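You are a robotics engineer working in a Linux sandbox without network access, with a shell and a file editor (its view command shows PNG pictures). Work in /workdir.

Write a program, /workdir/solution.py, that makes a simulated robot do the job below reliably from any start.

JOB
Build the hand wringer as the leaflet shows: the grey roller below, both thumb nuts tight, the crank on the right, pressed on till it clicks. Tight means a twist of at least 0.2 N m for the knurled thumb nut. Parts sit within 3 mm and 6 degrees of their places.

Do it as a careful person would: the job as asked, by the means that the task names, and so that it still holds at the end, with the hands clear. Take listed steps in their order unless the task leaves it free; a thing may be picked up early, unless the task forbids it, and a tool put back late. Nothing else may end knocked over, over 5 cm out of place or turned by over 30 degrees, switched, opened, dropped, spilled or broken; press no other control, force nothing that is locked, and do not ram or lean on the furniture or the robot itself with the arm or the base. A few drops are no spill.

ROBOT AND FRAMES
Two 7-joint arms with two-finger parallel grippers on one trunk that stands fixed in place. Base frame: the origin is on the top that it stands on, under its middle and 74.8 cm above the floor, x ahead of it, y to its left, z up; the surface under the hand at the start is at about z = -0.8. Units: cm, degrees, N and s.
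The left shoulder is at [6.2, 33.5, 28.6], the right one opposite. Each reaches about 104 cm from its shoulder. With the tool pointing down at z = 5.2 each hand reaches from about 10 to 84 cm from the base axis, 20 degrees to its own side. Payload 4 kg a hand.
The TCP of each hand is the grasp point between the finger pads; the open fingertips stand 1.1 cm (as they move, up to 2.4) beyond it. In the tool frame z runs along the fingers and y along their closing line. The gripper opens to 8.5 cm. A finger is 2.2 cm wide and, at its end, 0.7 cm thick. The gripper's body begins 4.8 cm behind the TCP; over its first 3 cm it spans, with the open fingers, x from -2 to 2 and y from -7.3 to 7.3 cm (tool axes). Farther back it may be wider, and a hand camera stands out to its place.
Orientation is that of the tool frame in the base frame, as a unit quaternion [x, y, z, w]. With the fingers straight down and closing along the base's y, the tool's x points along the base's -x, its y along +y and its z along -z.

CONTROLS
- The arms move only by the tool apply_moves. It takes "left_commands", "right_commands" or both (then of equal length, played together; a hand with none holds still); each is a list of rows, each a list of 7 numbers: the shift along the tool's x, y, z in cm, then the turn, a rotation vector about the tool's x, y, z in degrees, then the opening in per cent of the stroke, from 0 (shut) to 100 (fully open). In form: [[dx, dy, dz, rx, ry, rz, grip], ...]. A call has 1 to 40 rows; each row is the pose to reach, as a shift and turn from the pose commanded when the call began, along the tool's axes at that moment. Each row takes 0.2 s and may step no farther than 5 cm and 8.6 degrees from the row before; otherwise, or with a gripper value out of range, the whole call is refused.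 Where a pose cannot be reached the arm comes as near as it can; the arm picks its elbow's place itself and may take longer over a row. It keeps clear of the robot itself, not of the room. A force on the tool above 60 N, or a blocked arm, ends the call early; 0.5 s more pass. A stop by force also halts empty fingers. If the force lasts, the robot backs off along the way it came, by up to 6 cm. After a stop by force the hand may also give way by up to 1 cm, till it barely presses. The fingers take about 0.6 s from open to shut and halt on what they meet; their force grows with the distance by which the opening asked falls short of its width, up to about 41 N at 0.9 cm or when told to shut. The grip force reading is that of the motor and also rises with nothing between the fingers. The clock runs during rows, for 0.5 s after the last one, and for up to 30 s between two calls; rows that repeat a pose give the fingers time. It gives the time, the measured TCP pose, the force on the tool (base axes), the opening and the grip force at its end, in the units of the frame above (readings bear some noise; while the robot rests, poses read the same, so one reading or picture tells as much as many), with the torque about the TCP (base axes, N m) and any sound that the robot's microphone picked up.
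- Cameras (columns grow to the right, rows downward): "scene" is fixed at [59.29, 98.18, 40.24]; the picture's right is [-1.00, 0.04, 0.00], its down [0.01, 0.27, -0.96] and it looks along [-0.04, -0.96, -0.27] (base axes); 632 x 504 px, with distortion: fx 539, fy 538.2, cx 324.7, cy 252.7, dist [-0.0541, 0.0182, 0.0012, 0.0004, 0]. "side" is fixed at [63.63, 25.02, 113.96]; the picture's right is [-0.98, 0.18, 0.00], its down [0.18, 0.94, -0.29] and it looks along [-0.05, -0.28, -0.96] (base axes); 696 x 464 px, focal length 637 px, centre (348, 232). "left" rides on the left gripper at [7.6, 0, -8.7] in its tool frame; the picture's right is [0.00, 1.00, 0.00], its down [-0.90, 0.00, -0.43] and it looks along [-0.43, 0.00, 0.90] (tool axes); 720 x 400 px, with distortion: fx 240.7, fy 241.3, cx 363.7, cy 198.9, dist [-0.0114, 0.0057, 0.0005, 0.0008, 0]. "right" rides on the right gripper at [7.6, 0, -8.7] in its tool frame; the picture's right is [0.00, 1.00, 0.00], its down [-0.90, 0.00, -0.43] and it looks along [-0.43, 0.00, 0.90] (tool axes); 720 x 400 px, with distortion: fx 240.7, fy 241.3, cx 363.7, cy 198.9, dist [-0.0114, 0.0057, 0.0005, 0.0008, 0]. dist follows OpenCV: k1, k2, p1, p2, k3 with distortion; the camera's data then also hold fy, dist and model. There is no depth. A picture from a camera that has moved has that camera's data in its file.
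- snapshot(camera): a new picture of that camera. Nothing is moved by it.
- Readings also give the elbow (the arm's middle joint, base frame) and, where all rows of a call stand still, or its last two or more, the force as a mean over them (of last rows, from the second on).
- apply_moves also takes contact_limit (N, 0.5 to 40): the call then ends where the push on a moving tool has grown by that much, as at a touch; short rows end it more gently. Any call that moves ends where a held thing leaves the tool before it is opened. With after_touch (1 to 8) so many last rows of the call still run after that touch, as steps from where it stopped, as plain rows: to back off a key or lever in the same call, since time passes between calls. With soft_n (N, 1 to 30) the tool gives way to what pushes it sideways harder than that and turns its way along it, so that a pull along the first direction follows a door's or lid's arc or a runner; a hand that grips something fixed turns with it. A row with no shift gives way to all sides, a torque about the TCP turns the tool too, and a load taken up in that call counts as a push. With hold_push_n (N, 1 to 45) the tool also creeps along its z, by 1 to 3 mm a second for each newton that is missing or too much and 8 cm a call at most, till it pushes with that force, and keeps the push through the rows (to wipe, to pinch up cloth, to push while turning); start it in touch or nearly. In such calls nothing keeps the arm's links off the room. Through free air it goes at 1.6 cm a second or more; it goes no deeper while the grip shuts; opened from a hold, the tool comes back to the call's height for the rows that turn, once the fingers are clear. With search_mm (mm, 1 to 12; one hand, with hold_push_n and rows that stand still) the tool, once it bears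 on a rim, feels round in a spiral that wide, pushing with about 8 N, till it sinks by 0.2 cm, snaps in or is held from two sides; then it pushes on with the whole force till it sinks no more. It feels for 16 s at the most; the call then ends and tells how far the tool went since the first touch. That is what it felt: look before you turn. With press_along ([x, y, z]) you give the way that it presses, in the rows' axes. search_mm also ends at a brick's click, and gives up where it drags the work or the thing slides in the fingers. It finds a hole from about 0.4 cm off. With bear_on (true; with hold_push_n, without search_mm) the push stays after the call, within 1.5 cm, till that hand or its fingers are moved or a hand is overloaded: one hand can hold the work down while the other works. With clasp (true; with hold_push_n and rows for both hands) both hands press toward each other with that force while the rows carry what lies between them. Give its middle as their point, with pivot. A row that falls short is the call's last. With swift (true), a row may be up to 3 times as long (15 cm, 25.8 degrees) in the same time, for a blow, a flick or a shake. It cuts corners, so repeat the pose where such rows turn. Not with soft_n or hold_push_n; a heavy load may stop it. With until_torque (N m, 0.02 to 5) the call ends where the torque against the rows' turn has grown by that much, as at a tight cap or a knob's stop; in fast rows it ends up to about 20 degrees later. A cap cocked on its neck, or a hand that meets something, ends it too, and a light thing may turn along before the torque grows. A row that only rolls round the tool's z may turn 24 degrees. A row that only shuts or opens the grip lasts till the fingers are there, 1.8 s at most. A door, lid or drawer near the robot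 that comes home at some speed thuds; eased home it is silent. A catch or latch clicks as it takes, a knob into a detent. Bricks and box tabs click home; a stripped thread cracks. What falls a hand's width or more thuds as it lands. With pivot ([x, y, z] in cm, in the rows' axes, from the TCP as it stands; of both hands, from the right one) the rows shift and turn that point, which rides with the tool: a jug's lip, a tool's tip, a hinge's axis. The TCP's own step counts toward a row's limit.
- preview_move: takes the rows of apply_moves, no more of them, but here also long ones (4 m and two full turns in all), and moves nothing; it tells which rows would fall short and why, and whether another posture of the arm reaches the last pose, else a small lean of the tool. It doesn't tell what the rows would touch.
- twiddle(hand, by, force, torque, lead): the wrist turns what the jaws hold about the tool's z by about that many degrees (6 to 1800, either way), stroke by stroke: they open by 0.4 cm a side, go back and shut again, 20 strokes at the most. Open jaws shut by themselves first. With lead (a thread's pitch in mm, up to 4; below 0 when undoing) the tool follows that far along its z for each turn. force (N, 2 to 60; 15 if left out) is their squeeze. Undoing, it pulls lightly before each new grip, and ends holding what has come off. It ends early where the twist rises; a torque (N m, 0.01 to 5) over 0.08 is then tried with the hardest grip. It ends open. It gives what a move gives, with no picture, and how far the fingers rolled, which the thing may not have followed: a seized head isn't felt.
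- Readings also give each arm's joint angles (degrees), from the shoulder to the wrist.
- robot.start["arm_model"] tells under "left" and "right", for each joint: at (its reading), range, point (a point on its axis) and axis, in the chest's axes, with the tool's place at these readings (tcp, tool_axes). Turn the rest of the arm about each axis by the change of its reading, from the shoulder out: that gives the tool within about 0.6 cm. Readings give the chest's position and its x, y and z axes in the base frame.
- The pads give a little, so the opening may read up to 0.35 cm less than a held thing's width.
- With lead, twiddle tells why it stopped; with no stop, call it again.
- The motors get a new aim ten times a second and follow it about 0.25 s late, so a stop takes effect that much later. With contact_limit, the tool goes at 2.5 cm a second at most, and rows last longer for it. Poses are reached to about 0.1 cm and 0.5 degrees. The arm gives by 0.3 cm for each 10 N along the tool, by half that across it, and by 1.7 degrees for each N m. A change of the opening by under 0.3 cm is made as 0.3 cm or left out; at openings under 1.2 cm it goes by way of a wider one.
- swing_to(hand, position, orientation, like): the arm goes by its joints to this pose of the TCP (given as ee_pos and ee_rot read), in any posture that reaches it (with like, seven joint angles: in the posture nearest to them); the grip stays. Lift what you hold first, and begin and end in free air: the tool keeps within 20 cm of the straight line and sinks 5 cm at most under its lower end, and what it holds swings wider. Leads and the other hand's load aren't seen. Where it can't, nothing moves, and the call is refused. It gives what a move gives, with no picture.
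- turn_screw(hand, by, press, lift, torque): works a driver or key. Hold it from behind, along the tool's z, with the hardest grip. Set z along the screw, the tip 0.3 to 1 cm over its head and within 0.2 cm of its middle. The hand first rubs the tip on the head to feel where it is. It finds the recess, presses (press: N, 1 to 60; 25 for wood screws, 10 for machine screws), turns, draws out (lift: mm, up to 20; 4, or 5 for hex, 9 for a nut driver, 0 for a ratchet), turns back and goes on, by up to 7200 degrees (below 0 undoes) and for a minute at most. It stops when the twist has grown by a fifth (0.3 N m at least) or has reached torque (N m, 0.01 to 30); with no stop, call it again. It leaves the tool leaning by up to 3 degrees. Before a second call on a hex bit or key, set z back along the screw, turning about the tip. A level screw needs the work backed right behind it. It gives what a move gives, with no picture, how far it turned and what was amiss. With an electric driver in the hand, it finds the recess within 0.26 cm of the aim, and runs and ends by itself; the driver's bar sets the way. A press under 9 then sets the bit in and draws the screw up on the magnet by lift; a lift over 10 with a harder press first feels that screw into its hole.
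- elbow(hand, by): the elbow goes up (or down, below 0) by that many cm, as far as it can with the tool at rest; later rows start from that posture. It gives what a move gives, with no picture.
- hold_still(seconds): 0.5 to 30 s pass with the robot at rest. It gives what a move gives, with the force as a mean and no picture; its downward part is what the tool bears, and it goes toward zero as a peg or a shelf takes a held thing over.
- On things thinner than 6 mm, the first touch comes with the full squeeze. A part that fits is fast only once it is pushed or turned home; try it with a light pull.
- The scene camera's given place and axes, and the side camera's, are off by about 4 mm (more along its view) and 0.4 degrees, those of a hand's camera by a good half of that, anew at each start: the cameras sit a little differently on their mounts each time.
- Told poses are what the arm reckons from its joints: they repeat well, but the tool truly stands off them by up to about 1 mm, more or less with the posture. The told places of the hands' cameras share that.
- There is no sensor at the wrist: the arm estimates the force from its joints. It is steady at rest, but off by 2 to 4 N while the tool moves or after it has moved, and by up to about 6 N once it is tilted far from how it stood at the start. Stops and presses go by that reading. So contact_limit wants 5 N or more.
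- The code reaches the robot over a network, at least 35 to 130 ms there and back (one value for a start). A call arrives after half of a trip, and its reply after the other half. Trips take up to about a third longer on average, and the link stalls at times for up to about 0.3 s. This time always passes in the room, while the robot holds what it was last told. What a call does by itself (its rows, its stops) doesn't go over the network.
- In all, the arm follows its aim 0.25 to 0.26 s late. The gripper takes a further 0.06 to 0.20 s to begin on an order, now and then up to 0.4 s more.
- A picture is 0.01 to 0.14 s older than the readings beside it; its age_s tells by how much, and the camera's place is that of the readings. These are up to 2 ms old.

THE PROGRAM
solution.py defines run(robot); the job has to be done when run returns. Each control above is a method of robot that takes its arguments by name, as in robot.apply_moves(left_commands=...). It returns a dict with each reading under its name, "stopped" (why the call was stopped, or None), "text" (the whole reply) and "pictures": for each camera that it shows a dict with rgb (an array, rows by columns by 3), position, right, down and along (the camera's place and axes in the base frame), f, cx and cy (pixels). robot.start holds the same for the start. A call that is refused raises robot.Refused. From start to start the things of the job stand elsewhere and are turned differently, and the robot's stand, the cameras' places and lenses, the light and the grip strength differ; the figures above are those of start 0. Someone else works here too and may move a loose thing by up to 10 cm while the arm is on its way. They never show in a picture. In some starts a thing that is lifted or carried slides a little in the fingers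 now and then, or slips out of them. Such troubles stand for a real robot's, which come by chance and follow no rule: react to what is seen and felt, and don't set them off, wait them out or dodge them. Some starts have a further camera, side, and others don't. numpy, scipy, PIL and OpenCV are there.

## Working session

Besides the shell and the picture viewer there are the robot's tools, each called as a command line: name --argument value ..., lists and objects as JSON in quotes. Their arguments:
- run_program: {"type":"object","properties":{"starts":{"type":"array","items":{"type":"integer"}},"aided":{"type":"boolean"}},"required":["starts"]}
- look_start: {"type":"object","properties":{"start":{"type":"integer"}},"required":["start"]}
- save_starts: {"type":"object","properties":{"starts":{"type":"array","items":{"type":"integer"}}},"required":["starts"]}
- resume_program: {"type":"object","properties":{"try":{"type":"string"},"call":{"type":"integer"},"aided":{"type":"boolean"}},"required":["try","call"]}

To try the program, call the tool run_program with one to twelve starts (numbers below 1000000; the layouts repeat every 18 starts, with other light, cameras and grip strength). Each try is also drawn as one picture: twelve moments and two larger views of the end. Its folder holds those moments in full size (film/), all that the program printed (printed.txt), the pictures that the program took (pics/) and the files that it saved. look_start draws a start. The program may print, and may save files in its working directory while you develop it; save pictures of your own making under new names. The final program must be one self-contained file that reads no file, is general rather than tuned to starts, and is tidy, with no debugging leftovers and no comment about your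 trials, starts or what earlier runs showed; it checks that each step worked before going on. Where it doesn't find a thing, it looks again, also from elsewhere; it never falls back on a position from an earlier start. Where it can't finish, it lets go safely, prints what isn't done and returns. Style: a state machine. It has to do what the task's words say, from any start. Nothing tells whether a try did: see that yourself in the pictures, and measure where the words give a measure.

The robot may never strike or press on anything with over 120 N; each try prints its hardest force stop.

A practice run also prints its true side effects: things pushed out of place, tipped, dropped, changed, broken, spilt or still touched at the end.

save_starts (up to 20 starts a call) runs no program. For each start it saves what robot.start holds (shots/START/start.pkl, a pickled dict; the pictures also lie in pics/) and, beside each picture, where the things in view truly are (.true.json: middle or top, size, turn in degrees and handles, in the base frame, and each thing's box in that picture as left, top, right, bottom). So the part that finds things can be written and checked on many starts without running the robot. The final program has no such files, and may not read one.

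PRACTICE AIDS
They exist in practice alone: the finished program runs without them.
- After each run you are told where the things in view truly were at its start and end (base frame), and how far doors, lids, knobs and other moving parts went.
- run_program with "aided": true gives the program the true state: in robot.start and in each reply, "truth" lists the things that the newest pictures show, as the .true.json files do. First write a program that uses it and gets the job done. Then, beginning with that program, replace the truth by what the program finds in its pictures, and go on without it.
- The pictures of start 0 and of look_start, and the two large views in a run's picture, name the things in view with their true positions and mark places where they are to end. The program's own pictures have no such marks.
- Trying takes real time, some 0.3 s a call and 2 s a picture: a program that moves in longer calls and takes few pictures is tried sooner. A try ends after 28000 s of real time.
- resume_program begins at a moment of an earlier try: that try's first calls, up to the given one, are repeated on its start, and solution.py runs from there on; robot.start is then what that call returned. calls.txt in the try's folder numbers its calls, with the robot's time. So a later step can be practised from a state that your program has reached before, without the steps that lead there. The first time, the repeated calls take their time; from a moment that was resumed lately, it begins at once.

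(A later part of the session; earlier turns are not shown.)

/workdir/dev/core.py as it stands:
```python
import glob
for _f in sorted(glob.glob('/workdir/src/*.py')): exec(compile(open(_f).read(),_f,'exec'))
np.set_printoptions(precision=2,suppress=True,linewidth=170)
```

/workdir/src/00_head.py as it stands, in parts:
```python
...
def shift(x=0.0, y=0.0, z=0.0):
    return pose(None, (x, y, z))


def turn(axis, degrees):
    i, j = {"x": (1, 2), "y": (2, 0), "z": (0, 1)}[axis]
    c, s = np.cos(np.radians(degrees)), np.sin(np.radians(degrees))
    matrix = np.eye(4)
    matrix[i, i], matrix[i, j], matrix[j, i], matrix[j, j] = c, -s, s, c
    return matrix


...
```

run_program --starts '[0,1,2,39,4,5,7,8]' --aided true

```text
start 0: the program ran to its end; ended at 33 s after 18 calls; force stops 0; side effects: none; picture: runs/009_start0/film.png
truly, at the start (base frame, cm): bearing liner middle [77.8, -11.6, 4.2], turned 74.0 degrees; pressure block middle [57.4, -14.6, 2.6], turned -14.0 degrees; wringer spring middle [22.5, 1.0, 1.2], turned -93.0 degrees; bearing liner middle [64.3, -25.2, 4.2], turned 89.0 degrees; pressure block middle [31.1, 19.3, 2.6], turned 50.0 degrees; wringer spring middle [14.5, 9.9, 1.2], turned -19.0 degrees; grey roller middle [70.5, -13.4, 2.1], turned 44.0 degrees; yellow roller middle [38.3, 19.4, 2.1], turned 44.0 degrees; top bar middle [64.8, -37.0, 1.3], turned -133.0 degrees; knurled thumb nut middle [63.3, -0.2, 0.9], turned 41.0 degrees; knurled thumb nut middle [54.4, 1.5, 0.9], turned 152.0 degrees; wringer crank middle [18.5, 16.9, 1.2], turned -123.0 degrees; hand wringer leaflet middle [24.2, -22.3, 12.4], turned 133.0 degrees; wringer frame middle [44.5, -6.1, 7.9], turned 134.0 degrees; wringer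 board middle [47.3, -3.3, 0.7], turned 134.0 degrees
truly, at the end (base frame, cm): bearing liner middle [77.8, -11.6, 4.2], turned 74.0 degrees; pressure block middle [57.4, -14.6, 2.6], turned -14.0 degrees; wringer spring middle [22.5, 1.0, 1.2], turned -93.0 degrees; bearing liner middle [64.3, -25.2, 4.2], turned 89.0 degrees; pressure block middle [31.1, 19.3, 2.6], turned 50.0 degrees; wringer spring middle [14.5, 9.9, 1.2], turned -19.0 degrees; grey roller middle [70.5, -13.4, 2.1], turned 44.0 degrees; yellow roller middle [38.3, 19.4, 2.1], turned 44.0 degrees; top bar middle [64.8, -37.0, 1.3], turned -133.0 degrees; knurled thumb nut middle [63.3, -0.2, 0.9], turned 41.0 degrees; knurled thumb nut middle [54.4, 1.5, 0.9], turned 152.0 degrees; wringer crank middle [18.5, 16.9, 1.2], turned -123.0 degrees

start 1: the program ran to its end; ended at 40 s after 22 calls; force stops 0; side effects: none; picture: runs/009_start1/film.png
truly, at the start (base frame, cm): bearing liner middle [91.2, 8.2, 0.8], turned 63.0 degrees; pressure block middle [54.9, 27.7, 3.1], turned -19.0 degrees; wringer spring middle [14.7, 11.6, 1.7], turned -163.0 degrees; bearing liner middle [70.9, 10.3, 4.7], turned 175.0 degrees; pressure block middle [14.1, 16.4, 3.1], turned -43.0 degrees; wringer spring middle [26.2, 9.7, 1.7], turned -67.0 degrees; grey roller middle [72.6, 17.8, 2.6], turned 79.0 degrees; yellow roller middle [27.5, 26.8, 2.6], turned 79.0 degrees; top bar middle [69.7, -2.0, 1.8], turned 169.0 degrees; knurled thumb nut middle [53.7, 22.6, 1.4], turned 79.0 degrees; knurled thumb nut middle [46.1, 27.0, 1.4], turned 69.0 degrees; wringer crank middle [12.1, 5.3, 1.7], turned 12.0 degrees; hand wringer leaflet middle [45.9, -16.1, 12.9], turned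 167.0 degrees; wringer frame middle [46.9, 9.2, 8.4], turned 169.0 degrees; wringer board middle [47.7, 13.1, 1.2], turned 169.0 degrees
truly, at the end (base frame, cm): bearing liner middle [91.2, 8.2, 0.8], turned 63.0 degrees; pressure block middle [54.9, 27.7, 3.1], turned -19.0 degrees; wringer spring middle [14.7, 11.6, 1.7], turned -163.0 degrees; bearing liner middle [70.9, 10.3, 4.7], turned 175.0 degrees; pressure block middle [14.1, 16.4, 3.1], turned -43.0 degrees; wringer spring middle [26.2, 9.7, 1.7], turned -67.0 degrees; grey roller middle [72.6, 17.8, 2.6], turned 79.0 degrees; yellow roller middle [27.5, 26.8, 2.6], turned 79.0 degrees; top bar middle [69.7, -2.0, 1.8], turned 169.0 degrees; knurled thumb nut middle [53.7, 22.6, 1.4], turned 79.0 degrees; knurled thumb nut middle [46.1, 27.0, 1.4], turned 69.0 degrees; wringer crank middle [12.1, 5.3, 1.7], turned 12.0 degrees; wringer frame middle [46.9, 9.2, 8.4], turned 169.0 degrees; wringer board middle [47.7, 13.1, 1.2], turned 169.0 degrees; hand wringer leaflet middle [45.9, -16.1, 12.9], turned 167.0 degrees

start 2: the program ran to its end; ended at 39 s after 18 calls; force stops 0; side effects: none; picture: runs/009_start2/film.png
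truly, at the start (base frame, cm): bearing liner middle [48.9, -25.8, 4.7], turned 158.0 degrees; pressure block middle [32.5, -27.5, 3.1], turned 129.0 degrees; wringer spring middle [71.5, 23.8, 1.7], turned -21.0 degrees; bearing liner middle [56.7, -18.8, 4.7], turned -30.0 degrees; pressure block middle [67.3, 5.5, 3.1], turned -39.0 degrees; wringer spring middle [56.5, 14.6, 1.7], turned -158.0 degrees; grey roller middle [39.7, -27.4, 2.6], turned -47.0 degrees; yellow roller middle [73.5, 3.9, 2.6], turned -47.0 degrees; top bar middle [18.2, -26.9, 1.5], turned 142.0 degrees; knurled thumb nut middle [54.7, -14.9, 1.5], turned -47.0 degrees; knurled thumb nut middle [61.3, -5.4, 1.5], turned -78.0 degrees; wringer crank middle [74.6, 16.8, 1.7], turned 21.0 degrees; wringer frame middle [47.8, -1.5, 8.5], turned 43.0 degrees; wringer board middle [50.5, -4.4, 1.2], turned 43.0 degrees; hand wringer leaflet middle [27.9, 17.5, 13.0], turned 47.0 degrees
truly, at the end (base frame, cm): bearing liner middle [48.9, -25.8, 4.7], turned 158.0 degrees; pressure block middle [32.5, -27.5, 3.1], turned 129.0 degrees; wringer spring middle [71.5, 23.8, 1.7], turned -21.0 degrees; bearing liner middle [56.7, -18.8, 4.7], turned -30.0 degrees; pressure block middle [67.3, 5.5, 3.1], turned -39.0 degrees; wringer spring middle [56.5, 14.6, 1.7], turned -158.0 degrees; grey roller middle [39.7, -27.4, 2.6], turned -47.0 degrees; yellow roller middle [73.5, 3.9, 2.6], turned -47.0 degrees; top bar middle [18.2, -26.9, 1.5], turned 142.0 degrees; knurled thumb nut middle [54.7, -14.9, 1.5], turned -47.0 degrees; knurled thumb nut middle [61.3, -5.4, 1.5], turned -78.0 degrees; wringer crank middle [74.6, 16.8, 1.7], turned 21.0 degrees; wringer frame middle [47.8, -1.5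, 8.5], turned 43.0 degrees; wringer board middle [50.5, -4.4, 1.2], turned 43.0 degrees; hand wringer leaflet middle [27.9, 17.5, 13.0], turned 47.0 degrees
truly, parts that move: jar sealer head slides from 0 (shut) to 36 (open) mm: 0.2 at the start, 0.2 to 0.2 on the way, 0.2 at the end

start 39: the program crashed; ended at 0 s after 0 calls; force stops 0; side effects: none; picture: runs/009_start39/film.png
truly, at the start (base frame, cm): bearing liner middle [74.6, -10.3, 4.3], turned 92.0 degrees; pressure block middle [56.8, -1.5, 2.7], turned 14.0 degrees; wringer spring middle [57.8, 36.5, 1.3], turned -155.0 degrees; bearing liner middle [72.6, 15.9, 4.3], turned -79.0 degrees; pressure block middle [45.9, 32.8, 2.7], turned 171.0 degrees; wringer spring middle [42.4, 46.6, 1.3], turned 49.0 degrees; grey roller middle [69.2, -8.9, 2.2], turned 7.0 degrees; yellow roller middle [63.5, 36.8, 2.2], turned 7.0 degrees; top bar middle [55.2, -26.4, 1.2], turned 110.0 degrees; knurled thumb nut middle [69.6, 7.3, 1.0], turned 136.0 degrees; knurled thumb nut middle [72.8, 23.8, 0.3], turned 68.0 degrees; wringer crank middle [39.2, 35.6, 0.8], turned 41.0 degrees; canning lid middle [42.8, -58.6, 20.4], turned 177.0 degrees; new plum jam jar middle [42.8, -58.6, 14.9], turned 177.0 degrees; hand wringer leaflet middle [24.9, 21.0, 12.5], turned 95.0 degrees; wringer frame middle [52.9, 12.7, 8.0], turned 97.0 degrees
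truly, at the end (base frame, cm): bearing liner middle [74.6, -10.3, 4.3], turned 92.0 degrees; pressure block middle [56.8, -1.5, 2.7], turned 14.0 degrees; wringer spring middle [57.8, 36.5, 1.3], turned -155.0 degrees; bearing liner middle [72.6, 15.9, 4.3], turned -79.0 degrees; pressure block middle [45.9, 32.8, 2.7], turned 171.0 degrees; wringer spring middle [42.4, 46.6, 1.3], turned 49.0 degrees; grey roller middle [69.2, -8.9, 2.2], turned 7.0 degrees; yellow roller middle [63.5, 36.8, 2.2], turned 7.0 degrees; top bar middle [55.2, -26.4, 1.2], turned 110.0 degrees; knurled thumb nut middle [69.6, 7.3, 1.0], turned 136.0 degrees; knurled thumb nut middle [72.8, 23.8, 0.3], turned 68.0 degrees; wringer crank middle [39.2, 35.6, 0.8], turned 41.0 degrees; canning lid middle [42.8, -58.6, 20.4], turned 177.0 degrees; new plum jam jar middle [42.8, -58.6, 14.9], turned 177.0 degrees; hand wringer leaflet middle [24.9, 21.0, 12.5], turned 95.0 degrees; wringer frame middle [52.9, 12.7, 8.0], turned 97.0 degrees
Traceback (most recent call last):
  File "solution.py", line 6, in run
    t=g('wringer board');B=shift(*t['centre'][:2],t['foot_top_z'][0]+.9)@turn('z',t['yaw']);t=g('hand wringer leaflet')
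  File "solution.py", line 5, in <lambda>
    A=Arms(robot);tr=robot.start['truth'];g=lambda n:[t for t in tr if t['name']==n][0]
                                                     ~~~~~~~~~~~~~~~~~~~~~~~~~~~~~~~^^^
IndexError: list index out of range

start 4: the program ran to its end; ended at 32 s after 18 calls; force stops 0; side effects: none; picture: runs/009_start4/film.png
truly, at the start (base frame, cm): bearing liner middle [81.9, -23.4, 1.0], turned 40.0 degrees; pressure block middle [62.5, -3.6, 3.3], turned -11.0 degrees; wringer spring middle [36.9, 15.1, 1.9], turned -11.0 degrees; bearing liner middle [56.7, 9.0, 4.9], turned -178.0 degrees; pressure block middle [29.7, 19.4, 3.3], turned -1.0 degrees; wringer spring middle [16.3, 20.6, 1.9], turned 1.0 degrees; grey roller middle [71.5, -3.5, 2.8], turned 52.0 degrees; yellow roller middle [35.0, 24.5, 2.8], turned 52.0 degrees; top bar middle [69.3, -24.8, 2.0], turned 134.0 degrees; knurled thumb nut middle [61.9, 7.5, 1.6], turned 173.0 degrees; knurled thumb nut middle [50.0, 11.6, 1.6], turned 52.0 degrees; wringer crank middle [18.0, 12.3, 1.9], turned -71.0 degrees; hand wringer leaflet middle [36.7, -24.6, 13.1], turned 144.0 degrees; wringer frame middle [44.6, 0.1, 8.6], turned 142.0 degrees; wringer board middle [47.1, 3.3, 1.4], turned 142.0 degrees
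truly, at the end (base frame, cm): bearing liner middle [81.9, -23.4, 1.0], turned 40.0 degrees; pressure block middle [62.5, -3.6, 3.3], turned -11.0 degrees; wringer spring middle [36.9, 15.1, 1.9], turned -11.0 degrees; bearing liner middle [56.7, 9.0, 4.9], turned -178.0 degrees; pressure block middle [29.7, 19.4, 3.3], turned -1.0 degrees; wringer spring middle [16.3, 20.6, 1.9], turned 1.0 degrees; grey roller middle [71.5, -3.5, 2.8], turned 52.0 degrees; yellow roller middle [35.0, 24.5, 2.8], turned 52.0 degrees; top bar middle [69.3, -24.8, 2.0], turned 134.0 degrees; knurled thumb nut middle [61.9, 7.5, 1.6], turned 173.0 degrees; knurled thumb nut middle [50.0, 11.6, 1.6], turned 52.0 degrees; wringer crank middle [18.0, 12.3, 1.9], turned -71.0 degrees; wringer frame middle [44.6, 0.1, 8.6], turned 142.0 degrees; wringer board middle [47.1, 3.3, 1.4], turned 142.0 degrees; hand wringer leaflet middle [36.7, -24.6, 13.1], turned 144.0 degrees

start 5: the program ran to its end; ended at 29 s after 18 calls; force stops 0; side effects: none; picture: runs/009_start5/film.png
truly, at the start (base frame, cm): bearing liner middle [67.2, 1.1, 5.0], turned 87.0 degrees; pressure block middle [60.7, -10.6, 3.4], turned 38.0 degrees; wringer spring middle [28.8, 11.2, 2.0], turned -90.0 degrees; bearing liner middle [69.3, -14.8, 5.0], turned -137.0 degrees; pressure block middle [27.8, -0.7, 3.4], turned 151.0 degrees; wringer spring middle [15.6, 11.4, 2.0], turned -177.0 degrees; grey roller middle [71.9, -8.9, 2.9], turned 55.0 degrees; yellow roller middle [34.0, 17.2, 2.9], turned 55.0 degrees; top bar middle [67.2, -34.5, 2.1], turned -127.0 degrees; knurled thumb nut middle [61.7, 3.2, 1.7], turned -46.0 degrees; knurled thumb nut middle [52.1, 5.6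, 1.7], turned 79.0 degrees; wringer crank middle [16.7, 2.2, 2.0], turned -75.0 degrees; hand wringer leaflet middle [34.4, -30.4, 13.2], turned 142.0 degrees; wringer frame middle [44.9, -6.7, 8.7], turned 145.0 degrees; wringer board middle [47.2, -3.4, 1.5], turned 145.0 degrees
truly, at the end (base frame, cm): bearing liner middle [67.2, 1.1, 5.0], turned 87.0 degrees; pressure block middle [60.7, -10.6, 3.4], turned 38.0 degrees; wringer spring middle [28.8, 11.2, 2.0], turned -90.0 degrees; bearing liner middle [69.3, -14.8, 5.0], turned -137.0 degrees; pressure block middle [27.8, -0.7, 3.4], turned 151.0 degrees; wringer spring middle [15.6, 11.4, 2.0], turned -177.0 degrees; grey roller middle [71.9, -8.9, 2.9], turned 55.0 degrees; yellow roller middle [34.0, 17.2, 2.9], turned 55.0 degrees; top bar middle [67.2, -34.5, 2.1], turned -127.0 degrees; knurled thumb nut middle [61.7, 3.2, 1.7], turned -46.0 degrees; knurled thumb nut middle [52.1, 5.6, 1.7], turned 79.0 degrees; wringer crank middle [16.7, 2.2, 2.0], turned -75.0 degrees; wringer frame middle [44.9, -6.7, 8.7], turned 145.0 degrees; wringer board middle [47.2, -3.4, 1.5], turned 145.0 degrees

start 7: the program ran to its end; ended at 30 s after 18 calls; force stops 0; side effects: none; picture: runs/009_start7/film.png
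truly, at the start (base frame, cm): bearing liner middle [62.1, 32.4, 4.7], turned 72.0 degrees; pressure block middle [90.0, 20.9, 3.1], turned 147.0 degrees; wringer spring middle [38.2, 3.1, 1.7], turned 19.0 degrees; bearing liner middle [71.8, 21.2, 4.7], turned 75.0 degrees; pressure block middle [19.7, 5.1, 3.1], turned 138.0 degrees; wringer spring middle [23.7, 22.1, 1.7], turned -159.0 degrees; grey roller middle [78.0, 26.6, 2.6], turned 89.0 degrees; yellow roller middle [32.0, 27.5, 2.6], turned 89.0 degrees; top bar middle [83.3, 1.8, 1.8], turned -91.0 degrees; knurled thumb nut middle [69.3, 33.0, 1.5], turned 78.0 degrees; knurled thumb nut middle [54.2, 26.7, 1.5], turned 130.0 degrees; wringer crank middle [27.5, 13.0, 1.7], turned -60.0 degrees; hand wringer leaflet middle [46.3, -11.1, 13.0], turned 178.0 degrees; wringer frame middle [54.2, 13.6, 8.4], turned 179.0 degrees; wringer board middle [54.3, 17.6, 1.2], turned 179.0 degrees
truly, at the end (base frame, cm): bearing liner middle [62.1, 32.4, 4.7], turned 72.0 degrees; pressure block middle [90.0, 20.9, 3.1], turned 147.0 degrees; wringer spring middle [38.2, 3.1, 1.7], turned 19.0 degrees; bearing liner middle [71.8, 21.2, 4.7], turned 75.0 degrees; pressure block middle [19.7, 5.1, 3.1], turned 138.0 degrees; wringer spring middle [23.7, 22.1, 1.7], turned -159.0 degrees; grey roller middle [78.0, 26.6, 2.6], turned 89.0 degrees; yellow roller middle [32.0, 27.5, 2.6], turned 89.0 degrees; top bar middle [83.3, 1.8, 1.8], turned -91.0 degrees; knurled thumb nut middle [69.3, 33.0, 1.5], turned 78.0 degrees; knurled thumb nut middle [54.2, 26.7, 1.5], turned 130.0 degrees; wringer crank middle [27.5, 13.0, 1.7], turned -60.0 degrees; hand wringer leaflet middle [46.3, -11.1, 13.0], turned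 178.0 degrees

start 8: the program ran to its end; ended at 36 s after 18 calls; force stops 0; side effects: none; picture: runs/009_start8/film.png
truly, at the start (base frame, cm): bearing liner middle [51.9, -22.2, 4.8], turned -168.0 degrees; pressure block middle [67.0, -20.3, 2.3], turned 80.0 degrees; wringer spring middle [55.8, 32.0, 1.8], turned -98.0 degrees; bearing liner middle [54.9, -10.8, 4.8], turned 118.0 degrees; pressure block middle [57.0, 38.8, 3.2], turned 19.0 degrees; wringer spring middle [49.0, 40.5, 1.8], turned -115.0 degrees; grey roller middle [60.3, -15.8, 2.7], turned -12.0 degrees; yellow roller middle [70.2, 29.2, 2.7], turned -12.0 degrees; top bar middle [36.8, -20.5, 1.9], turned -155.0 degrees; knurled thumb nut middle [67.8, -1.6, 1.6], turned -39.0 degrees; knurled thumb nut middle [71.7, 12.9, 1.6], turned -136.0 degrees; wringer crank middle [61.3, 33.9, 1.8], turned -123.0 degrees; hand wringer leaflet middle [25.6, 18.0, 13.1], turned 68.0 degrees; wringer frame middle [52.2, 10.1, 8.6], turned 78.0 degrees; wringer board middle [56.1, 9.2, 1.3], turned 78.0 degrees; canning lid middle [18.8, -53.8, 20.9], turned 158.0 degrees
truly, at the end (base frame, cm): bearing liner middle [51.9, -22.2, 4.8], turned -168.0 degrees; pressure block middle [67.0, -20.3, 2.3], turned 80.0 degrees; wringer spring middle [55.8, 32.0, 1.8], turned -98.0 degrees; bearing liner middle [54.9, -10.8, 4.8], turned 118.0 degrees; pressure block middle [57.0, 38.8, 3.2], turned 19.0 degrees; wringer spring middle [49.0, 40.5, 1.8], turned -115.0 degrees; grey roller middle [60.3, -15.8, 2.7], turned -12.0 degrees; yellow roller middle [70.2, 29.2, 2.7], turned -12.0 degrees; top bar middle [36.8, -20.5, 1.9], turned -155.0 degrees; knurled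 thumb nut middle [67.8, -1.6, 1.6], turned -39.0 degrees; knurled thumb nut middle [71.7, 12.9, 1.6], turned -136.0 degrees; wringer crank middle [61.3, 33.9, 1.8], turned -123.0 degrees; wringer frame middle [52.2, 10.1, 8.6], turned 78.0 degrees; wringer board middle [56.1, 9.2, 1.3], turned 78.0 degrees; hand wringer leaflet middle [25.6, 18.0, 13.1], turned 68.0 degrees
truly, parts that move: jar sealer pump slides from 0 (shut) to 40 (open) mm: -0 at the start, -0 to -0 on the way, -0 at the end; jar sealer head slides from 0 (shut) to 36 (open) mm: 0.2 at the start, 0.2 to 0.2 on the way, 0.2 at the end
```

```bash
cd /workdir && python3 - <<'E'
s=open('dev/survey_test.py').read()
s=s.replace("t=g('wringer board');B=shift(*t['centre'][:2],t['foot_top_z'][0]+.9)@turn('z',t['yaw']);","t=g('wringer frame');B=shift(*t['centre'][:2],t['foot_top_z'][0])@turn('z',t['yaw'])@shift(0,-4,0);")
open('dev/survey_test.py','w').write(s);open('solution.py','w').write(s)
E
```

```text
(no output)
```

run_program --starts '[39,9,10,11,13,14,15,16,17]' --aided true

```text
start 39: the program ran to its end; ended at 33 s after 18 calls; force stops 0; side effects: none; picture: runs/010_start39/film.png
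truly, at the start (base frame, cm): bearing liner middle [74.6, -10.3, 4.3], turned 92.0 degrees; pressure block middle [56.8, -1.5, 2.7], turned 14.0 degrees; wringer spring middle [57.8, 36.5, 1.3], turned -155.0 degrees; bearing liner middle [72.6, 15.9, 4.3], turned -79.0 degrees; pressure block middle [45.9, 32.8, 2.7], turned 171.0 degrees; wringer spring middle [42.4, 46.6, 1.3], turned 49.0 degrees; grey roller middle [69.2, -8.9, 2.2], turned 7.0 degrees; yellow roller middle [63.5, 36.8, 2.2], turned 7.0 degrees; top bar middle [55.2, -26.4, 1.2], turned 110.0 degrees; knurled thumb nut middle [69.6, 7.3, 1.0], turned 136.0 degrees; knurled thumb nut middle [72.8, 23.8, 0.3], turned 68.0 degrees; wringer crank middle [39.2, 35.6, 0.8], turned 41.0 degrees; canning lid middle [42.8, -58.6, 20.4], turned 177.0 degrees; new plum jam jar middle [42.8, -58.6, 14.9], turned 177.0 degrees; hand wringer leaflet middle [24.9, 21.0, 12.5], turned 95.0 degrees; wringer frame middle [52.9, 12.7, 8.0], turned 97.0 degrees
truly, at the end (base frame, cm): bearing liner middle [74.6, -10.3, 4.3], turned 92.0 degrees; pressure block middle [56.8, -1.5, 2.7], turned 14.0 degrees; wringer spring middle [57.8, 36.5, 1.3], turned -155.0 degrees; bearing liner middle [72.6, 15.9, 4.3], turned -79.0 degrees; pressure block middle [45.9, 32.8, 2.7], turned 171.0 degrees; wringer spring middle [42.4, 46.6, 1.3], turned 49.0 degrees; grey roller middle [69.2, -8.9, 2.2], turned 7.0 degrees; yellow roller middle [63.5, 36.8, 2.2], turned 7.0 degrees; top bar middle [55.2, -26.4, 1.2], turned 110.0 degrees; knurled thumb nut middle [69.6, 7.3, 1.0], turned 136.0 degrees; knurled thumb nut middle [72.8, 23.8, 0.3], turned 68.0 degrees; wringer crank middle [39.2, 35.6, 0.8], turned 41.0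 degrees; wringer frame middle [52.9, 12.7, 8.0], turned 97.0 degrees; wringer board middle [56.9, 13.2, 0.8], turned 97.0 degrees; hand wringer leaflet middle [24.9, 21.0, 12.5], turned 95.0 degrees
truly, parts that move: jar sealer head slides from 0 (shut) to 36 (open) mm: 0.2 at the start, 0.2 to 0.2 on the way, 0.2 at the end

start 9: the program ran to its end; ended at 29 s after 19 calls; force stops 0; side effects: none; picture: runs/010_start9/film.png
truly, at the start (base frame, cm): bearing liner middle [94.0, 20.2, 0.4], turned -87.0 degrees; pressure block middle [64.6, 20.0, 2.6], turned 71.0 degrees; wringer spring middle [31.9, 6.4, 1.2], turned 157.0 degrees; bearing liner middle [71.1, 15.2, 4.2], turned 12.0 degrees; pressure block middle [21.1, 6.5, 2.6], turned -105.0 degrees; wringer spring middle [17.7, 18.6, 1.2], turned 70.0 degrees; grey roller middle [73.9, 24.3, 2.1], turned 82.0 degrees; yellow roller middle [28.4, 31.1, 2.1], turned 82.0 degrees; top bar middle [88.3, 6.4, 1.1], turned 151.0 degrees; knurled thumb nut middle [58.5, 30.3, 1.0], turned -131.0 degrees; knurled thumb nut middle [47.8, 32.9, 1.0], turned -108.0 degrees; wringer crank middle [22.6, 13.6, 1.2], turned 55.0 degrees; hand wringer leaflet middle [39.8, -12.8, 12.5], turned 179.0 degrees; wringer frame middle [48.7, 14.5, 7.9], turned 172.0 degrees; wringer board middle [49.3, 18.4, 0.7], turned 172.0 degrees
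truly, at the end (base frame, cm): bearing liner middle [94.0, 20.2, 0.4], turned -87.0 degrees; pressure block middle [64.6, 20.0, 2.6], turned 71.0 degrees; wringer spring middle [31.9, 6.4, 1.2], turned 157.0 degrees; bearing liner middle [71.1, 15.2, 4.2], turned 12.0 degrees; pressure block middle [21.1, 6.5, 2.6], turned -105.0 degrees; wringer spring middle [17.7, 18.6, 1.2], turned 70.0 degrees; grey roller middle [73.9, 24.3, 2.1], turned 82.0 degrees; yellow roller middle [28.4, 31.1, 2.1], turned 82.0 degrees; top bar middle [88.3, 6.4, 1.1], turned 151.0 degrees; knurled thumb nut middle [58.5, 30.3, 1.0], turned -131.0 degrees; knurled thumb nut middle [47.8, 32.9, 1.0], turned -108.0 degrees; wringer crank middle [22.6, 13.6, 1.2], turned 55.0 degrees; wringer frame middle [48.7, 14.5, 7.9], turned 172.0 degrees; wringer board middle [49.3, 18.4, 0.7], turned 172.0 degrees
the right arm fell short by 10.6 cm: out of reach

start 10: the program ran to its end; ended at 34 s after 18 calls; force stops 0; side effects: none; picture: runs/010_start10/film.png
truly, at the start (base frame, cm): bearing liner middle [76.7, -15.9, 4.9], turned -43.0 degrees; pressure block middle [57.3, -6.4, 3.3], turned -43.0 degrees; wringer spring middle [28.8, 20.7, 1.9], turned 105.0 degrees; bearing liner middle [79.9, -22.2, 1.6], turned -113.0 degrees; pressure block middle [18.4, 8.1, 3.3], turned -75.0 degrees; wringer spring middle [24.1, 4.0, 1.9], turned 160.0 degrees; grey roller middle [70.8, -2.9, 2.8], turned 52.0 degrees; yellow roller middle [34.6, 25.6, 2.8], turned 52.0 degrees; top bar middle [61.5, -18.3, 2.0], turned 139.0 degrees; knurled thumb nut middle [58.0, 7.5, 1.7], turned 104.0 degrees; knurled thumb nut middle [49.3, 18.0, 1.7], turned 75.0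 degrees; wringer crank middle [19.9, 18.1, 1.9], turned 132.0 degrees; hand wringer leaflet middle [36.3, -26.2, 13.2], turned 138.0 degrees; wringer frame middle [44.0, 1.1, 8.6], turned 142.0 degrees; wringer board middle [46.5, 4.2, 1.4], turned 142.0 degrees
truly, at the end (base frame, cm): bearing liner middle [76.7, -15.9, 4.9], turned -43.0 degrees; pressure block middle [57.3, -6.4, 3.3], turned -43.0 degrees; wringer spring middle [28.8, 20.7, 1.9], turned 105.0 degrees; bearing liner middle [79.9, -22.2, 1.6], turned -113.0 degrees; pressure block middle [18.4, 8.1, 3.3], turned -75.0 degrees; wringer spring middle [24.1, 4.0, 1.9], turned 160.0 degrees; grey roller middle [70.8, -2.9, 2.8], turned 52.0 degrees; yellow roller middle [34.6, 25.6, 2.8], turned 52.0 degrees; top bar middle [61.5, -18.3, 2.0], turned 139.0 degrees; knurled thumb nut middle [58.0, 7.5, 1.7], turned 104.0 degrees; knurled thumb nut middle [49.3, 18.0, 1.7], turned 75.0 degrees; wringer crank middle [19.9, 18.1, 1.9], turned 132.0 degrees; wringer frame middle [44.0, 1.1, 8.6], turned 142.0 degrees; wringer board middle [46.5, 4.2, 1.4], turned 142.0 degrees; hand wringer leaflet middle [36.3, -26.2, 13.2], turned 138.0 degrees

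start 11: the program ran to its end; ended at 40 s after 18 calls; force stops 0; side effects: none; picture: runs/010_start11/film.png
truly, at the start (base frame, cm): bearing liner middle [60.7, -31.0, 0.4], turned -4.0 degrees; pressure block middle [70.1, 10.1, 2.6], turned 152.0 degrees; wringer spring middle [46.3, 43.3, 1.2], turned -31.0 degrees; bearing liner middle [56.8, -12.9, 4.2], turned 88.0 degrees; pressure block middle [61.5, 32.3, 2.7], turned 21.0 degrees; wringer spring middle [61.1, 27.8, 1.2], turned -175.0 degrees; grey roller middle [66.8, -11.8, 2.1], turned -2.0 degrees; yellow roller middle [68.8, 34.1, 2.1], turned -2.0 degrees; top bar middle [46.6, -13.5, 1.3], turned 94.0 degrees; knurled thumb nut middle [73.1, 4.8, 1.0], turned 77.0 degrees; knurled thumb nut middle [73.2, 16.8, 1.0], turned 41.0 degrees; wringer crank middle [50.8, 39.1, 1.2], turned -73.0 degrees; hand wringer leaflet middle [26.0, 7.8, 12.5], turned 95.0 degrees; canning lid middle [32.5, -56.4, 20.3], turned 168.0 degrees; wringer frame middle [54.4, 12.2, 8.0], turned 88.0 degrees; new plum jam jar middle [32.5, -56.4, 14.9], turned 168.0 degrees
truly, at the end (base frame, cm): bearing liner middle [60.7, -31.0, 0.4], turned -4.0 degrees; pressure block middle [70.1, 10.1, 2.6], turned 152.0 degrees; wringer spring middle [46.3, 43.3, 1.2], turned -31.0 degrees; bearing liner middle [56.8, -12.9, 4.2], turned 88.0 degrees; pressure block middle [61.5, 32.3, 2.7], turned 21.0 degrees; wringer spring middle [61.1, 27.8, 1.2], turned -175.0 degrees; grey roller middle [66.8, -11.8, 2.1], turned -2.0 degrees; yellow roller middle [68.8, 34.1, 2.1], turned -2.0 degrees; top bar middle [46.6, -13.5, 1.3], turned 94.0 degrees; knurled thumb nut middle [73.1, 4.8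, 1.0], turned 77.0 degrees; knurled thumb nut middle [73.2, 16.8, 1.0], turned 41.0 degrees; wringer crank middle [50.8, 39.1, 1.2], turned -73.0 degrees; wringer board middle [58.4, 12.0, 0.7], turned 88.0 degrees; wringer frame middle [54.4, 12.2, 8.0], turned 88.0 degrees

start 13: the program ran to its end; ended at 28 s after 18 calls; force stops 0; side effects: none; picture: runs/010_start13/film.png
truly, at the start (base frame, cm): bearing liner middle [67.0, -19.3, 4.1], turned 88.0 degrees; pressure block middle [65.3, -11.9, 1.7], turned -54.0 degrees; wringer spring middle [13.5, 5.2, 1.1], turned 58.0 degrees; bearing liner middle [84.5, -22.2, 0.2], turned 149.0 degrees; pressure block middle [15.6, -0.3, 2.5], turned -149.0 degrees; wringer spring middle [33.9, 8.9, 1.1], turned -25.0 degrees; grey roller middle [70.6, -8.1, 2.0], turned 58.0 degrees; yellow roller middle [31.7, 16.5, 2.0], turned 58.0 degrees; top bar middle [64.3, -32.5, 1.2], turned -33.0 degrees; knurled thumb nut middle [59.2, 4.8, 0.8], turned -129.0 degrees; knurled thumb nut middle [49.1, 12.9, 0.8], turned -172.0 degrees; wringer crank middle [25.8, 10.0, 1.1], turned 70.0 degrees; hand wringer leaflet middle [19.6, -22.8, 12.3], turned 148.0 degrees; wringer frame middle [43.6, -7.0, 7.8], turned 148.0 degrees; wringer board middle [45.7, -3.6, 0.6], turned 148.0 degrees
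truly, at the end (base frame, cm): bearing liner middle [67.0, -19.3, 4.1], turned 88.0 degrees; pressure block middle [65.3, -11.9, 1.7], turned -54.0 degrees; wringer spring middle [13.5, 5.2, 1.1], turned 58.0 degrees; bearing liner middle [84.5, -22.2, 0.2], turned 149.0 degrees; pressure block middle [15.6, -0.3, 2.5], turned -149.0 degrees; wringer spring middle [33.9, 8.9, 1.1], turned -25.0 degrees; grey roller middle [70.6, -8.1, 2.0], turned 58.0 degrees; yellow roller middle [31.7, 16.5, 2.0], turned 58.0 degrees; top bar middle [64.3, -32.5, 1.2], turned -33.0 degrees; knurled thumb nut middle [59.2, 4.8, 0.8], turned -129.0 degrees; knurled thumb nut middle [49.1, 12.9, 0.8], turned -172.0 degrees; wringer crank middle [25.8, 10.0, 1.1], turned 70.0 degrees

start 14: the program ran to its end; ended at 33 s after 18 calls; force stops 0; side effects: none; picture: runs/010_start14/film.png
truly, at the start (base frame, cm): bearing liner middle [53.9, -17.1, 4.9], turned 85.0 degrees; pressure block middle [66.0, 4.9, 3.3], turned -115.0 degrees; wringer spring middle [41.9, 46.7, 0.8], turned -97.0 degrees; bearing liner middle [56.6, -28.9, 1.6], turned -166.0 degrees; pressure block middle [49.8, 48.9, 3.3], turned -103.0 degrees; wringer spring middle [45.6, 42.1, 1.9], turned -101.0 degrees; grey roller middle [64.6, -9.5, 2.8], turned -5.0 degrees; yellow roller middle [68.9, 36.3, 2.8], turned -5.0 degrees; top bar middle [45.4, -18.7, 2.0], turned -93.0 degrees; knurled thumb nut middle [74.5, 10.7, 0.9], turned 92.0 degrees; knurled thumb nut middle [67.8, 14.0, 1.6], turned -95.0 degrees; wringer crank middle [58.4, 48.3, 1.9], turned 3.0 degrees; hand wringer leaflet middle [26.7, 12.6, 13.2], turned 85.0 degrees; wringer frame middle [53.4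, 15.1, 8.6], turned 85.0 degrees; canning lid middle [28.0, -52.3, 21.0], turned 165.0 degrees; new plum jam jar middle [28.0, -52.3, 15.5], turned 165.0 degrees
truly, at the end (base frame, cm): bearing liner middle [53.9, -17.1, 4.9], turned 85.0 degrees; pressure block middle [66.0, 4.9, 3.3], turned -115.0 degrees; wringer spring middle [41.9, 46.7, 0.8], turned -97.0 degrees; bearing liner middle [56.6, -28.9, 1.6], turned -166.0 degrees; pressure block middle [49.8, 48.9, 3.3], turned -103.0 degrees; wringer spring middle [45.6, 42.1, 1.9], turned -101.0 degrees; grey roller middle [64.6, -9.5, 2.8], turned -5.0 degrees; yellow roller middle [68.9, 36.3, 2.8], turned -5.0 degrees; top bar middle [45.4, -18.7, 2.0], turned -93.0 degrees; knurled thumb nut middle [74.5, 10.7, 0.9], turned 92.0 degrees; knurled thumb nut middle [67.8, 14.0, 1.6], turned -95.0 degrees; wringer crank middle [58.4, 48.3, 1.9], turned 3.0 degrees; wringer frame middle [53.4, 15.1, 8.6], turned 85.0 degrees; wringer board middle [57.4, 14.8, 1.4], turned 85.0 degrees; hand wringer leaflet middle [26.7, 12.6, 13.2], turned 85.0 degrees
truly, parts that move: jar sealer head slides from 0 (shut) to 36 (open) mm: 0.2 at the start, 0.2 to 0.2 on the way, 0.2 at the end

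start 15: the program ran to its end; ended at 29 s after 18 calls; force stops 0; side effects: none; picture: runs/010_start15/film.png
truly, at the start (base frame, cm): bearing liner middle [57.8, 1.1, 4.5], turned 39.0 degrees; pressure block middle [58.2, 23.9, 2.0], turned 143.0 degrees; wringer spring middle [27.2, 21.9, 1.5], turned 56.0 degrees; bearing liner middle [73.3, 12.2, 4.5], turned -88.0 degrees; pressure block middle [28.6, 26.8, 2.9], turned 167.0 degrees; wringer spring middle [27.1, 17.2, 1.5], turned -65.0 degrees; grey roller middle [71.8, 6.3, 2.4], turned 57.0 degrees; yellow roller middle [33.1, 31.1, 2.4], turned 57.0 degrees; top bar middle [63.9, -6.8, 1.6], turned 70.0 degrees; knurled thumb nut middle [56.6, 15.3, 1.2], turned 73.0 degrees; knurled thumb nut middle [50.2, 26.7, 1.2], turned 4.0 degrees; wringer crank middle [15.8, 20.2, 1.5], turned -48.0 degrees; wringer frame middle [44.8, 7.7, 8.2], turned 147.0 degrees; wringer board middle [47.0, 11.0, 1.0], turned 147.0 degrees; hand wringer leaflet middle [31.7, -16.6, 12.7], turned 155.0 degrees
truly, at the end (base frame, cm): bearing liner middle [57.8, 1.1, 4.5], turned 39.0 degrees; pressure block middle [58.2, 23.9, 2.0], turned 143.0 degrees; wringer spring middle [27.2, 21.9, 1.5], turned 56.0 degrees; bearing liner middle [73.3, 12.2, 4.5], turned -88.0 degrees; pressure block middle [28.6, 26.8, 2.9], turned 167.0 degrees; wringer spring middle [27.1, 17.2, 1.5], turned -65.0 degrees; grey roller middle [71.8, 6.3, 2.4], turned 57.0 degrees; yellow roller middle [33.1, 31.1, 2.4], turned 57.0 degrees; top bar middle [63.9, -6.8, 1.6], turned 70.0 degrees; knurled thumb nut middle [56.6, 15.3, 1.2], turned 73.0 degrees; knurled thumb nut middle [50.2, 26.7, 1.2], turned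 4.0 degrees; wringer crank middle [15.8, 20.2, 1.5], turned -48.0 degrees; wringer frame middle [44.8, 7.7, 8.2], turned 147.0 degrees; wringer board middle [47.0, 11.0, 1.0], turned 147.0 degrees; hand wringer leaflet middle [31.7, -16.6, 12.7], turned 155.0 degrees

start 16: the program ran to its end; ended at 33 s after 18 calls; force stops 0; side effects: none; picture: runs/010_start16/film.png
truly, at the start (base frame, cm): bearing liner middle [66.7, -14.1, 4.6], turned -82.0 degrees; pressure block middle [59.4, -13.4, 3.0], turned 168.0 degrees; wringer spring middle [27.0, 21.3, 1.6], turned -150.0 degrees; bearing liner middle [72.6, -23.5, 4.6], turned 39.0 degrees; pressure block middle [25.9, 5.1, 3.0], turned 11.0 degrees; wringer spring middle [13.7, 5.7, 1.6], turned 160.0 degrees; grey roller middle [70.0, -4.5, 2.5], turned 54.0 degrees; yellow roller middle [32.9, 22.7, 2.5], turned 54.0 degrees; top bar middle [48.0, -18.3, 1.7], turned -33.0 degrees; knurled thumb nut middle [64.0, 6.2, 1.3], turned -42.0 degrees; knurled thumb nut middle [55.6, 6.0, 1.3], turned -137.0 degrees; wringer crank middle [20.3, 13.9, 1.6], turned -105.0 degrees; hand wringer leaflet middle [22.0, -20.8, 12.8], turned 152.0 degrees; wringer frame middle [43.1, -1.5, 8.3], turned 144.0 degrees; wringer board middle [45.5, 1.8, 1.1], turned 144.0 degrees
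truly, at the end (base frame, cm): bearing liner middle [66.7, -14.1, 4.6], turned -82.0 degrees; pressure block middle [59.4, -13.4, 3.0], turned 168.0 degrees; wringer spring middle [27.0, 21.3, 1.6], turned -150.0 degrees; bearing liner middle [72.6, -23.5, 4.6], turned 39.0 degrees; pressure block middle [25.9, 5.1, 3.0], turned 11.0 degrees; wringer spring middle [13.7, 5.7, 1.6], turned 160.0 degrees; grey roller middle [70.0, -4.5, 2.5], turned 54.0 degrees; yellow roller middle [32.9, 22.7, 2.5], turned 54.0 degrees; top bar middle [48.0, -18.3, 1.7], turned -33.0 degrees; knurled thumb nut middle [64.0, 6.2, 1.3], turned -42.0 degrees; knurled thumb nut middle [55.6, 6.0, 1.3], turned -137.0 degrees; wringer crank middle [20.3, 13.9, 1.6], turned -105.0 degrees; wringer frame middle [43.1, -1.5, 8.3], turned 144.0 degrees; wringer board middle [45.5, 1.8, 1.1], turned 144.0 degrees; hand wringer leaflet middle [22.0, -20.8, 12.8], turned 152.0 degrees

start 17: the program ran to its end; ended at 36 s after 18 calls; force stops 0; side effects: none; picture: runs/010_start17/film.png
truly, at the start (base frame, cm): bearing liner middle [61.7, -4.5, 4.7], turned -38.0 degrees; pressure block middle [53.4, -16.0, 3.1], turned 24.0 degrees; wringer spring middle [55.5, 27.0, 1.7], turned -33.0 degrees; bearing liner middle [73.6, 9.5, 4.7], turned -71.0 degrees; pressure block middle [59.6, 32.1, 3.1], turned 24.0 degrees; wringer spring middle [48.0, 29.1, 1.7], turned -68.0 degrees; grey roller middle [65.9, -13.8, 2.6], turned -7.0 degrees; yellow roller middle [71.3, 31.9, 2.6], turned -7.0 degrees; top bar middle [36.2, -13.3, 1.5], turned 176.0 degrees; knurled thumb nut middle [67.0, 4.5, 1.4], turned 45.0 degrees; knurled thumb nut middle [76.1,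 20.4, 1.4], turned -5.0 degrees; wringer crank middle [55.2, 47.2, 1.7], turned -141.0 degrees; hand wringer leaflet middle [29.3, 24.6, 12.9], turned 76.0 degrees; wringer frame middle [55.3, 11.1, 8.4], turned 83.0 degrees; wringer board middle [59.3, 10.7, 1.2], turned 83.0 degrees
truly, at the end (base frame, cm): bearing liner middle [61.7, -4.5, 4.7], turned -38.0 degrees; pressure block middle [53.4, -16.0, 3.1], turned 24.0 degrees; wringer spring middle [55.5, 27.0, 1.7], turned -33.0 degrees; bearing liner middle [73.6, 9.5, 4.7], turned -71.0 degrees; pressure block middle [59.6, 32.1, 3.1], turned 24.0 degrees; wringer spring middle [48.0, 29.1, 1.7], turned -68.0 degrees; grey roller middle [65.9, -13.8, 2.6], turned -7.0 degrees; yellow roller middle [71.3, 31.9, 2.6], turned -7.0 degrees; top bar middle [36.2, -13.3, 1.5], turned 176.0 degrees; knurled thumb nut middle [67.0, 4.5, 1.4], turned 45.0 degrees; knurled thumb nut middle [76.1, 20.4, 1.4], turned -5.0 degrees; wringer crank middle [55.2, 47.2, 1.7], turned -141.0 degrees; wringer frame middle [55.3, 11.1, 8.4], turned 83.0 degrees; wringer board middle [59.3, 10.7, 1.2], turned 83.0 degrees; hand wringer leaflet middle [29.3, 24.6, 12.9], turned 76.0 degrees
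truly, parts that move: jar sealer head slides from 0 (shut) to 36 (open) mm: 0.2 at the start, 0.2 to 0.2 on the way, 0.2 at the end
```

```bash
cd /workdir && cat runs/010_start9/calls.txt | tail -12; cat runs/008_start6/printed.txt; cat > dev/data.py <<'E'
import glob,pickle
from core import *
FILES={int(f.split('start')[1].split('/')[0]):f for f in sorted(glob.glob('/workdir/runs/0[01]*/survey.pkl'))}
def load(s): return pickle.load(open(FILES[s],'rb'))
def tframe(start):
    t=[t for t in start['truth'] if t['name']=='wringer frame'][0]
    return shift(*t['centre'][:2],t['foot_top_z'][0])@turn('z',t['yaw'])
def grid_img(ims,cols,scale=1.0,path='/workdir/v/a.png'):
    ims=[cv2.resize(i,None,fx=scale,fy=scale,interpolation=cv2.INTER_AREA if scale<1 else cv2.INTER_CUBIC) if scale!=1 else i for i in ims]
    h=max(i.shape[0] for i in ims);w=max(i.shape[1] for i in ims);rows=-(-len(ims)//cols)
    out=np.zeros((rows*h,cols*w,3),np.uint8)
    for k,i in enumerate(ims):
        if i.ndim==2: i=np.dstack([i]*3)
        out[k//cols*h:k//cols*h+i.shape[0],k%cols*w:k%cols*w+i.shape[1]]=np.clip(i,0,255)
    cv2.imwrite(path,out[...,::-1])
E
cd dev && python3 - <<'E'
from data import *
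print(sorted(FILES))
s,log=load(14)
print(list(s['pictures']))
grid_img([l[1]['rgb'] for l in log],2,1.0)
for k in sorted(FILES):
    s,log=load(k); print(k,'side' in s['pictures'],end='; ')
E
```

```text
8 13.1 s apply_moves
9 13.2 s snapshot
10 17.3 s apply_moves
11 21.8 s apply_moves
12 21.8 s snapshot
13 23.8 s apply_moves
14 23.9 s snapshot
15 27.2 s swing_to
16 28.0 s apply_moves
17 28.1 s snapshot
18 29.2 s apply_moves
19 29.3 s snapshot
swing_to was refused: it found no way there; nothing moved
[0, 1, 2, 4, 5, 6, 7, 8, 9, 10, 11, 12, 13, 14, 15, 16, 17, 39]
['scene', 'right', 'left', 'side']
0 True; 1 True; 2 True; 4 True; 5 True; 6 True; 7 True; 8 True; 9 True; 10 True; 11 True; 12 True; 13 True; 14 True; 15 True; 16 True; 17 True; 39 True; 
```

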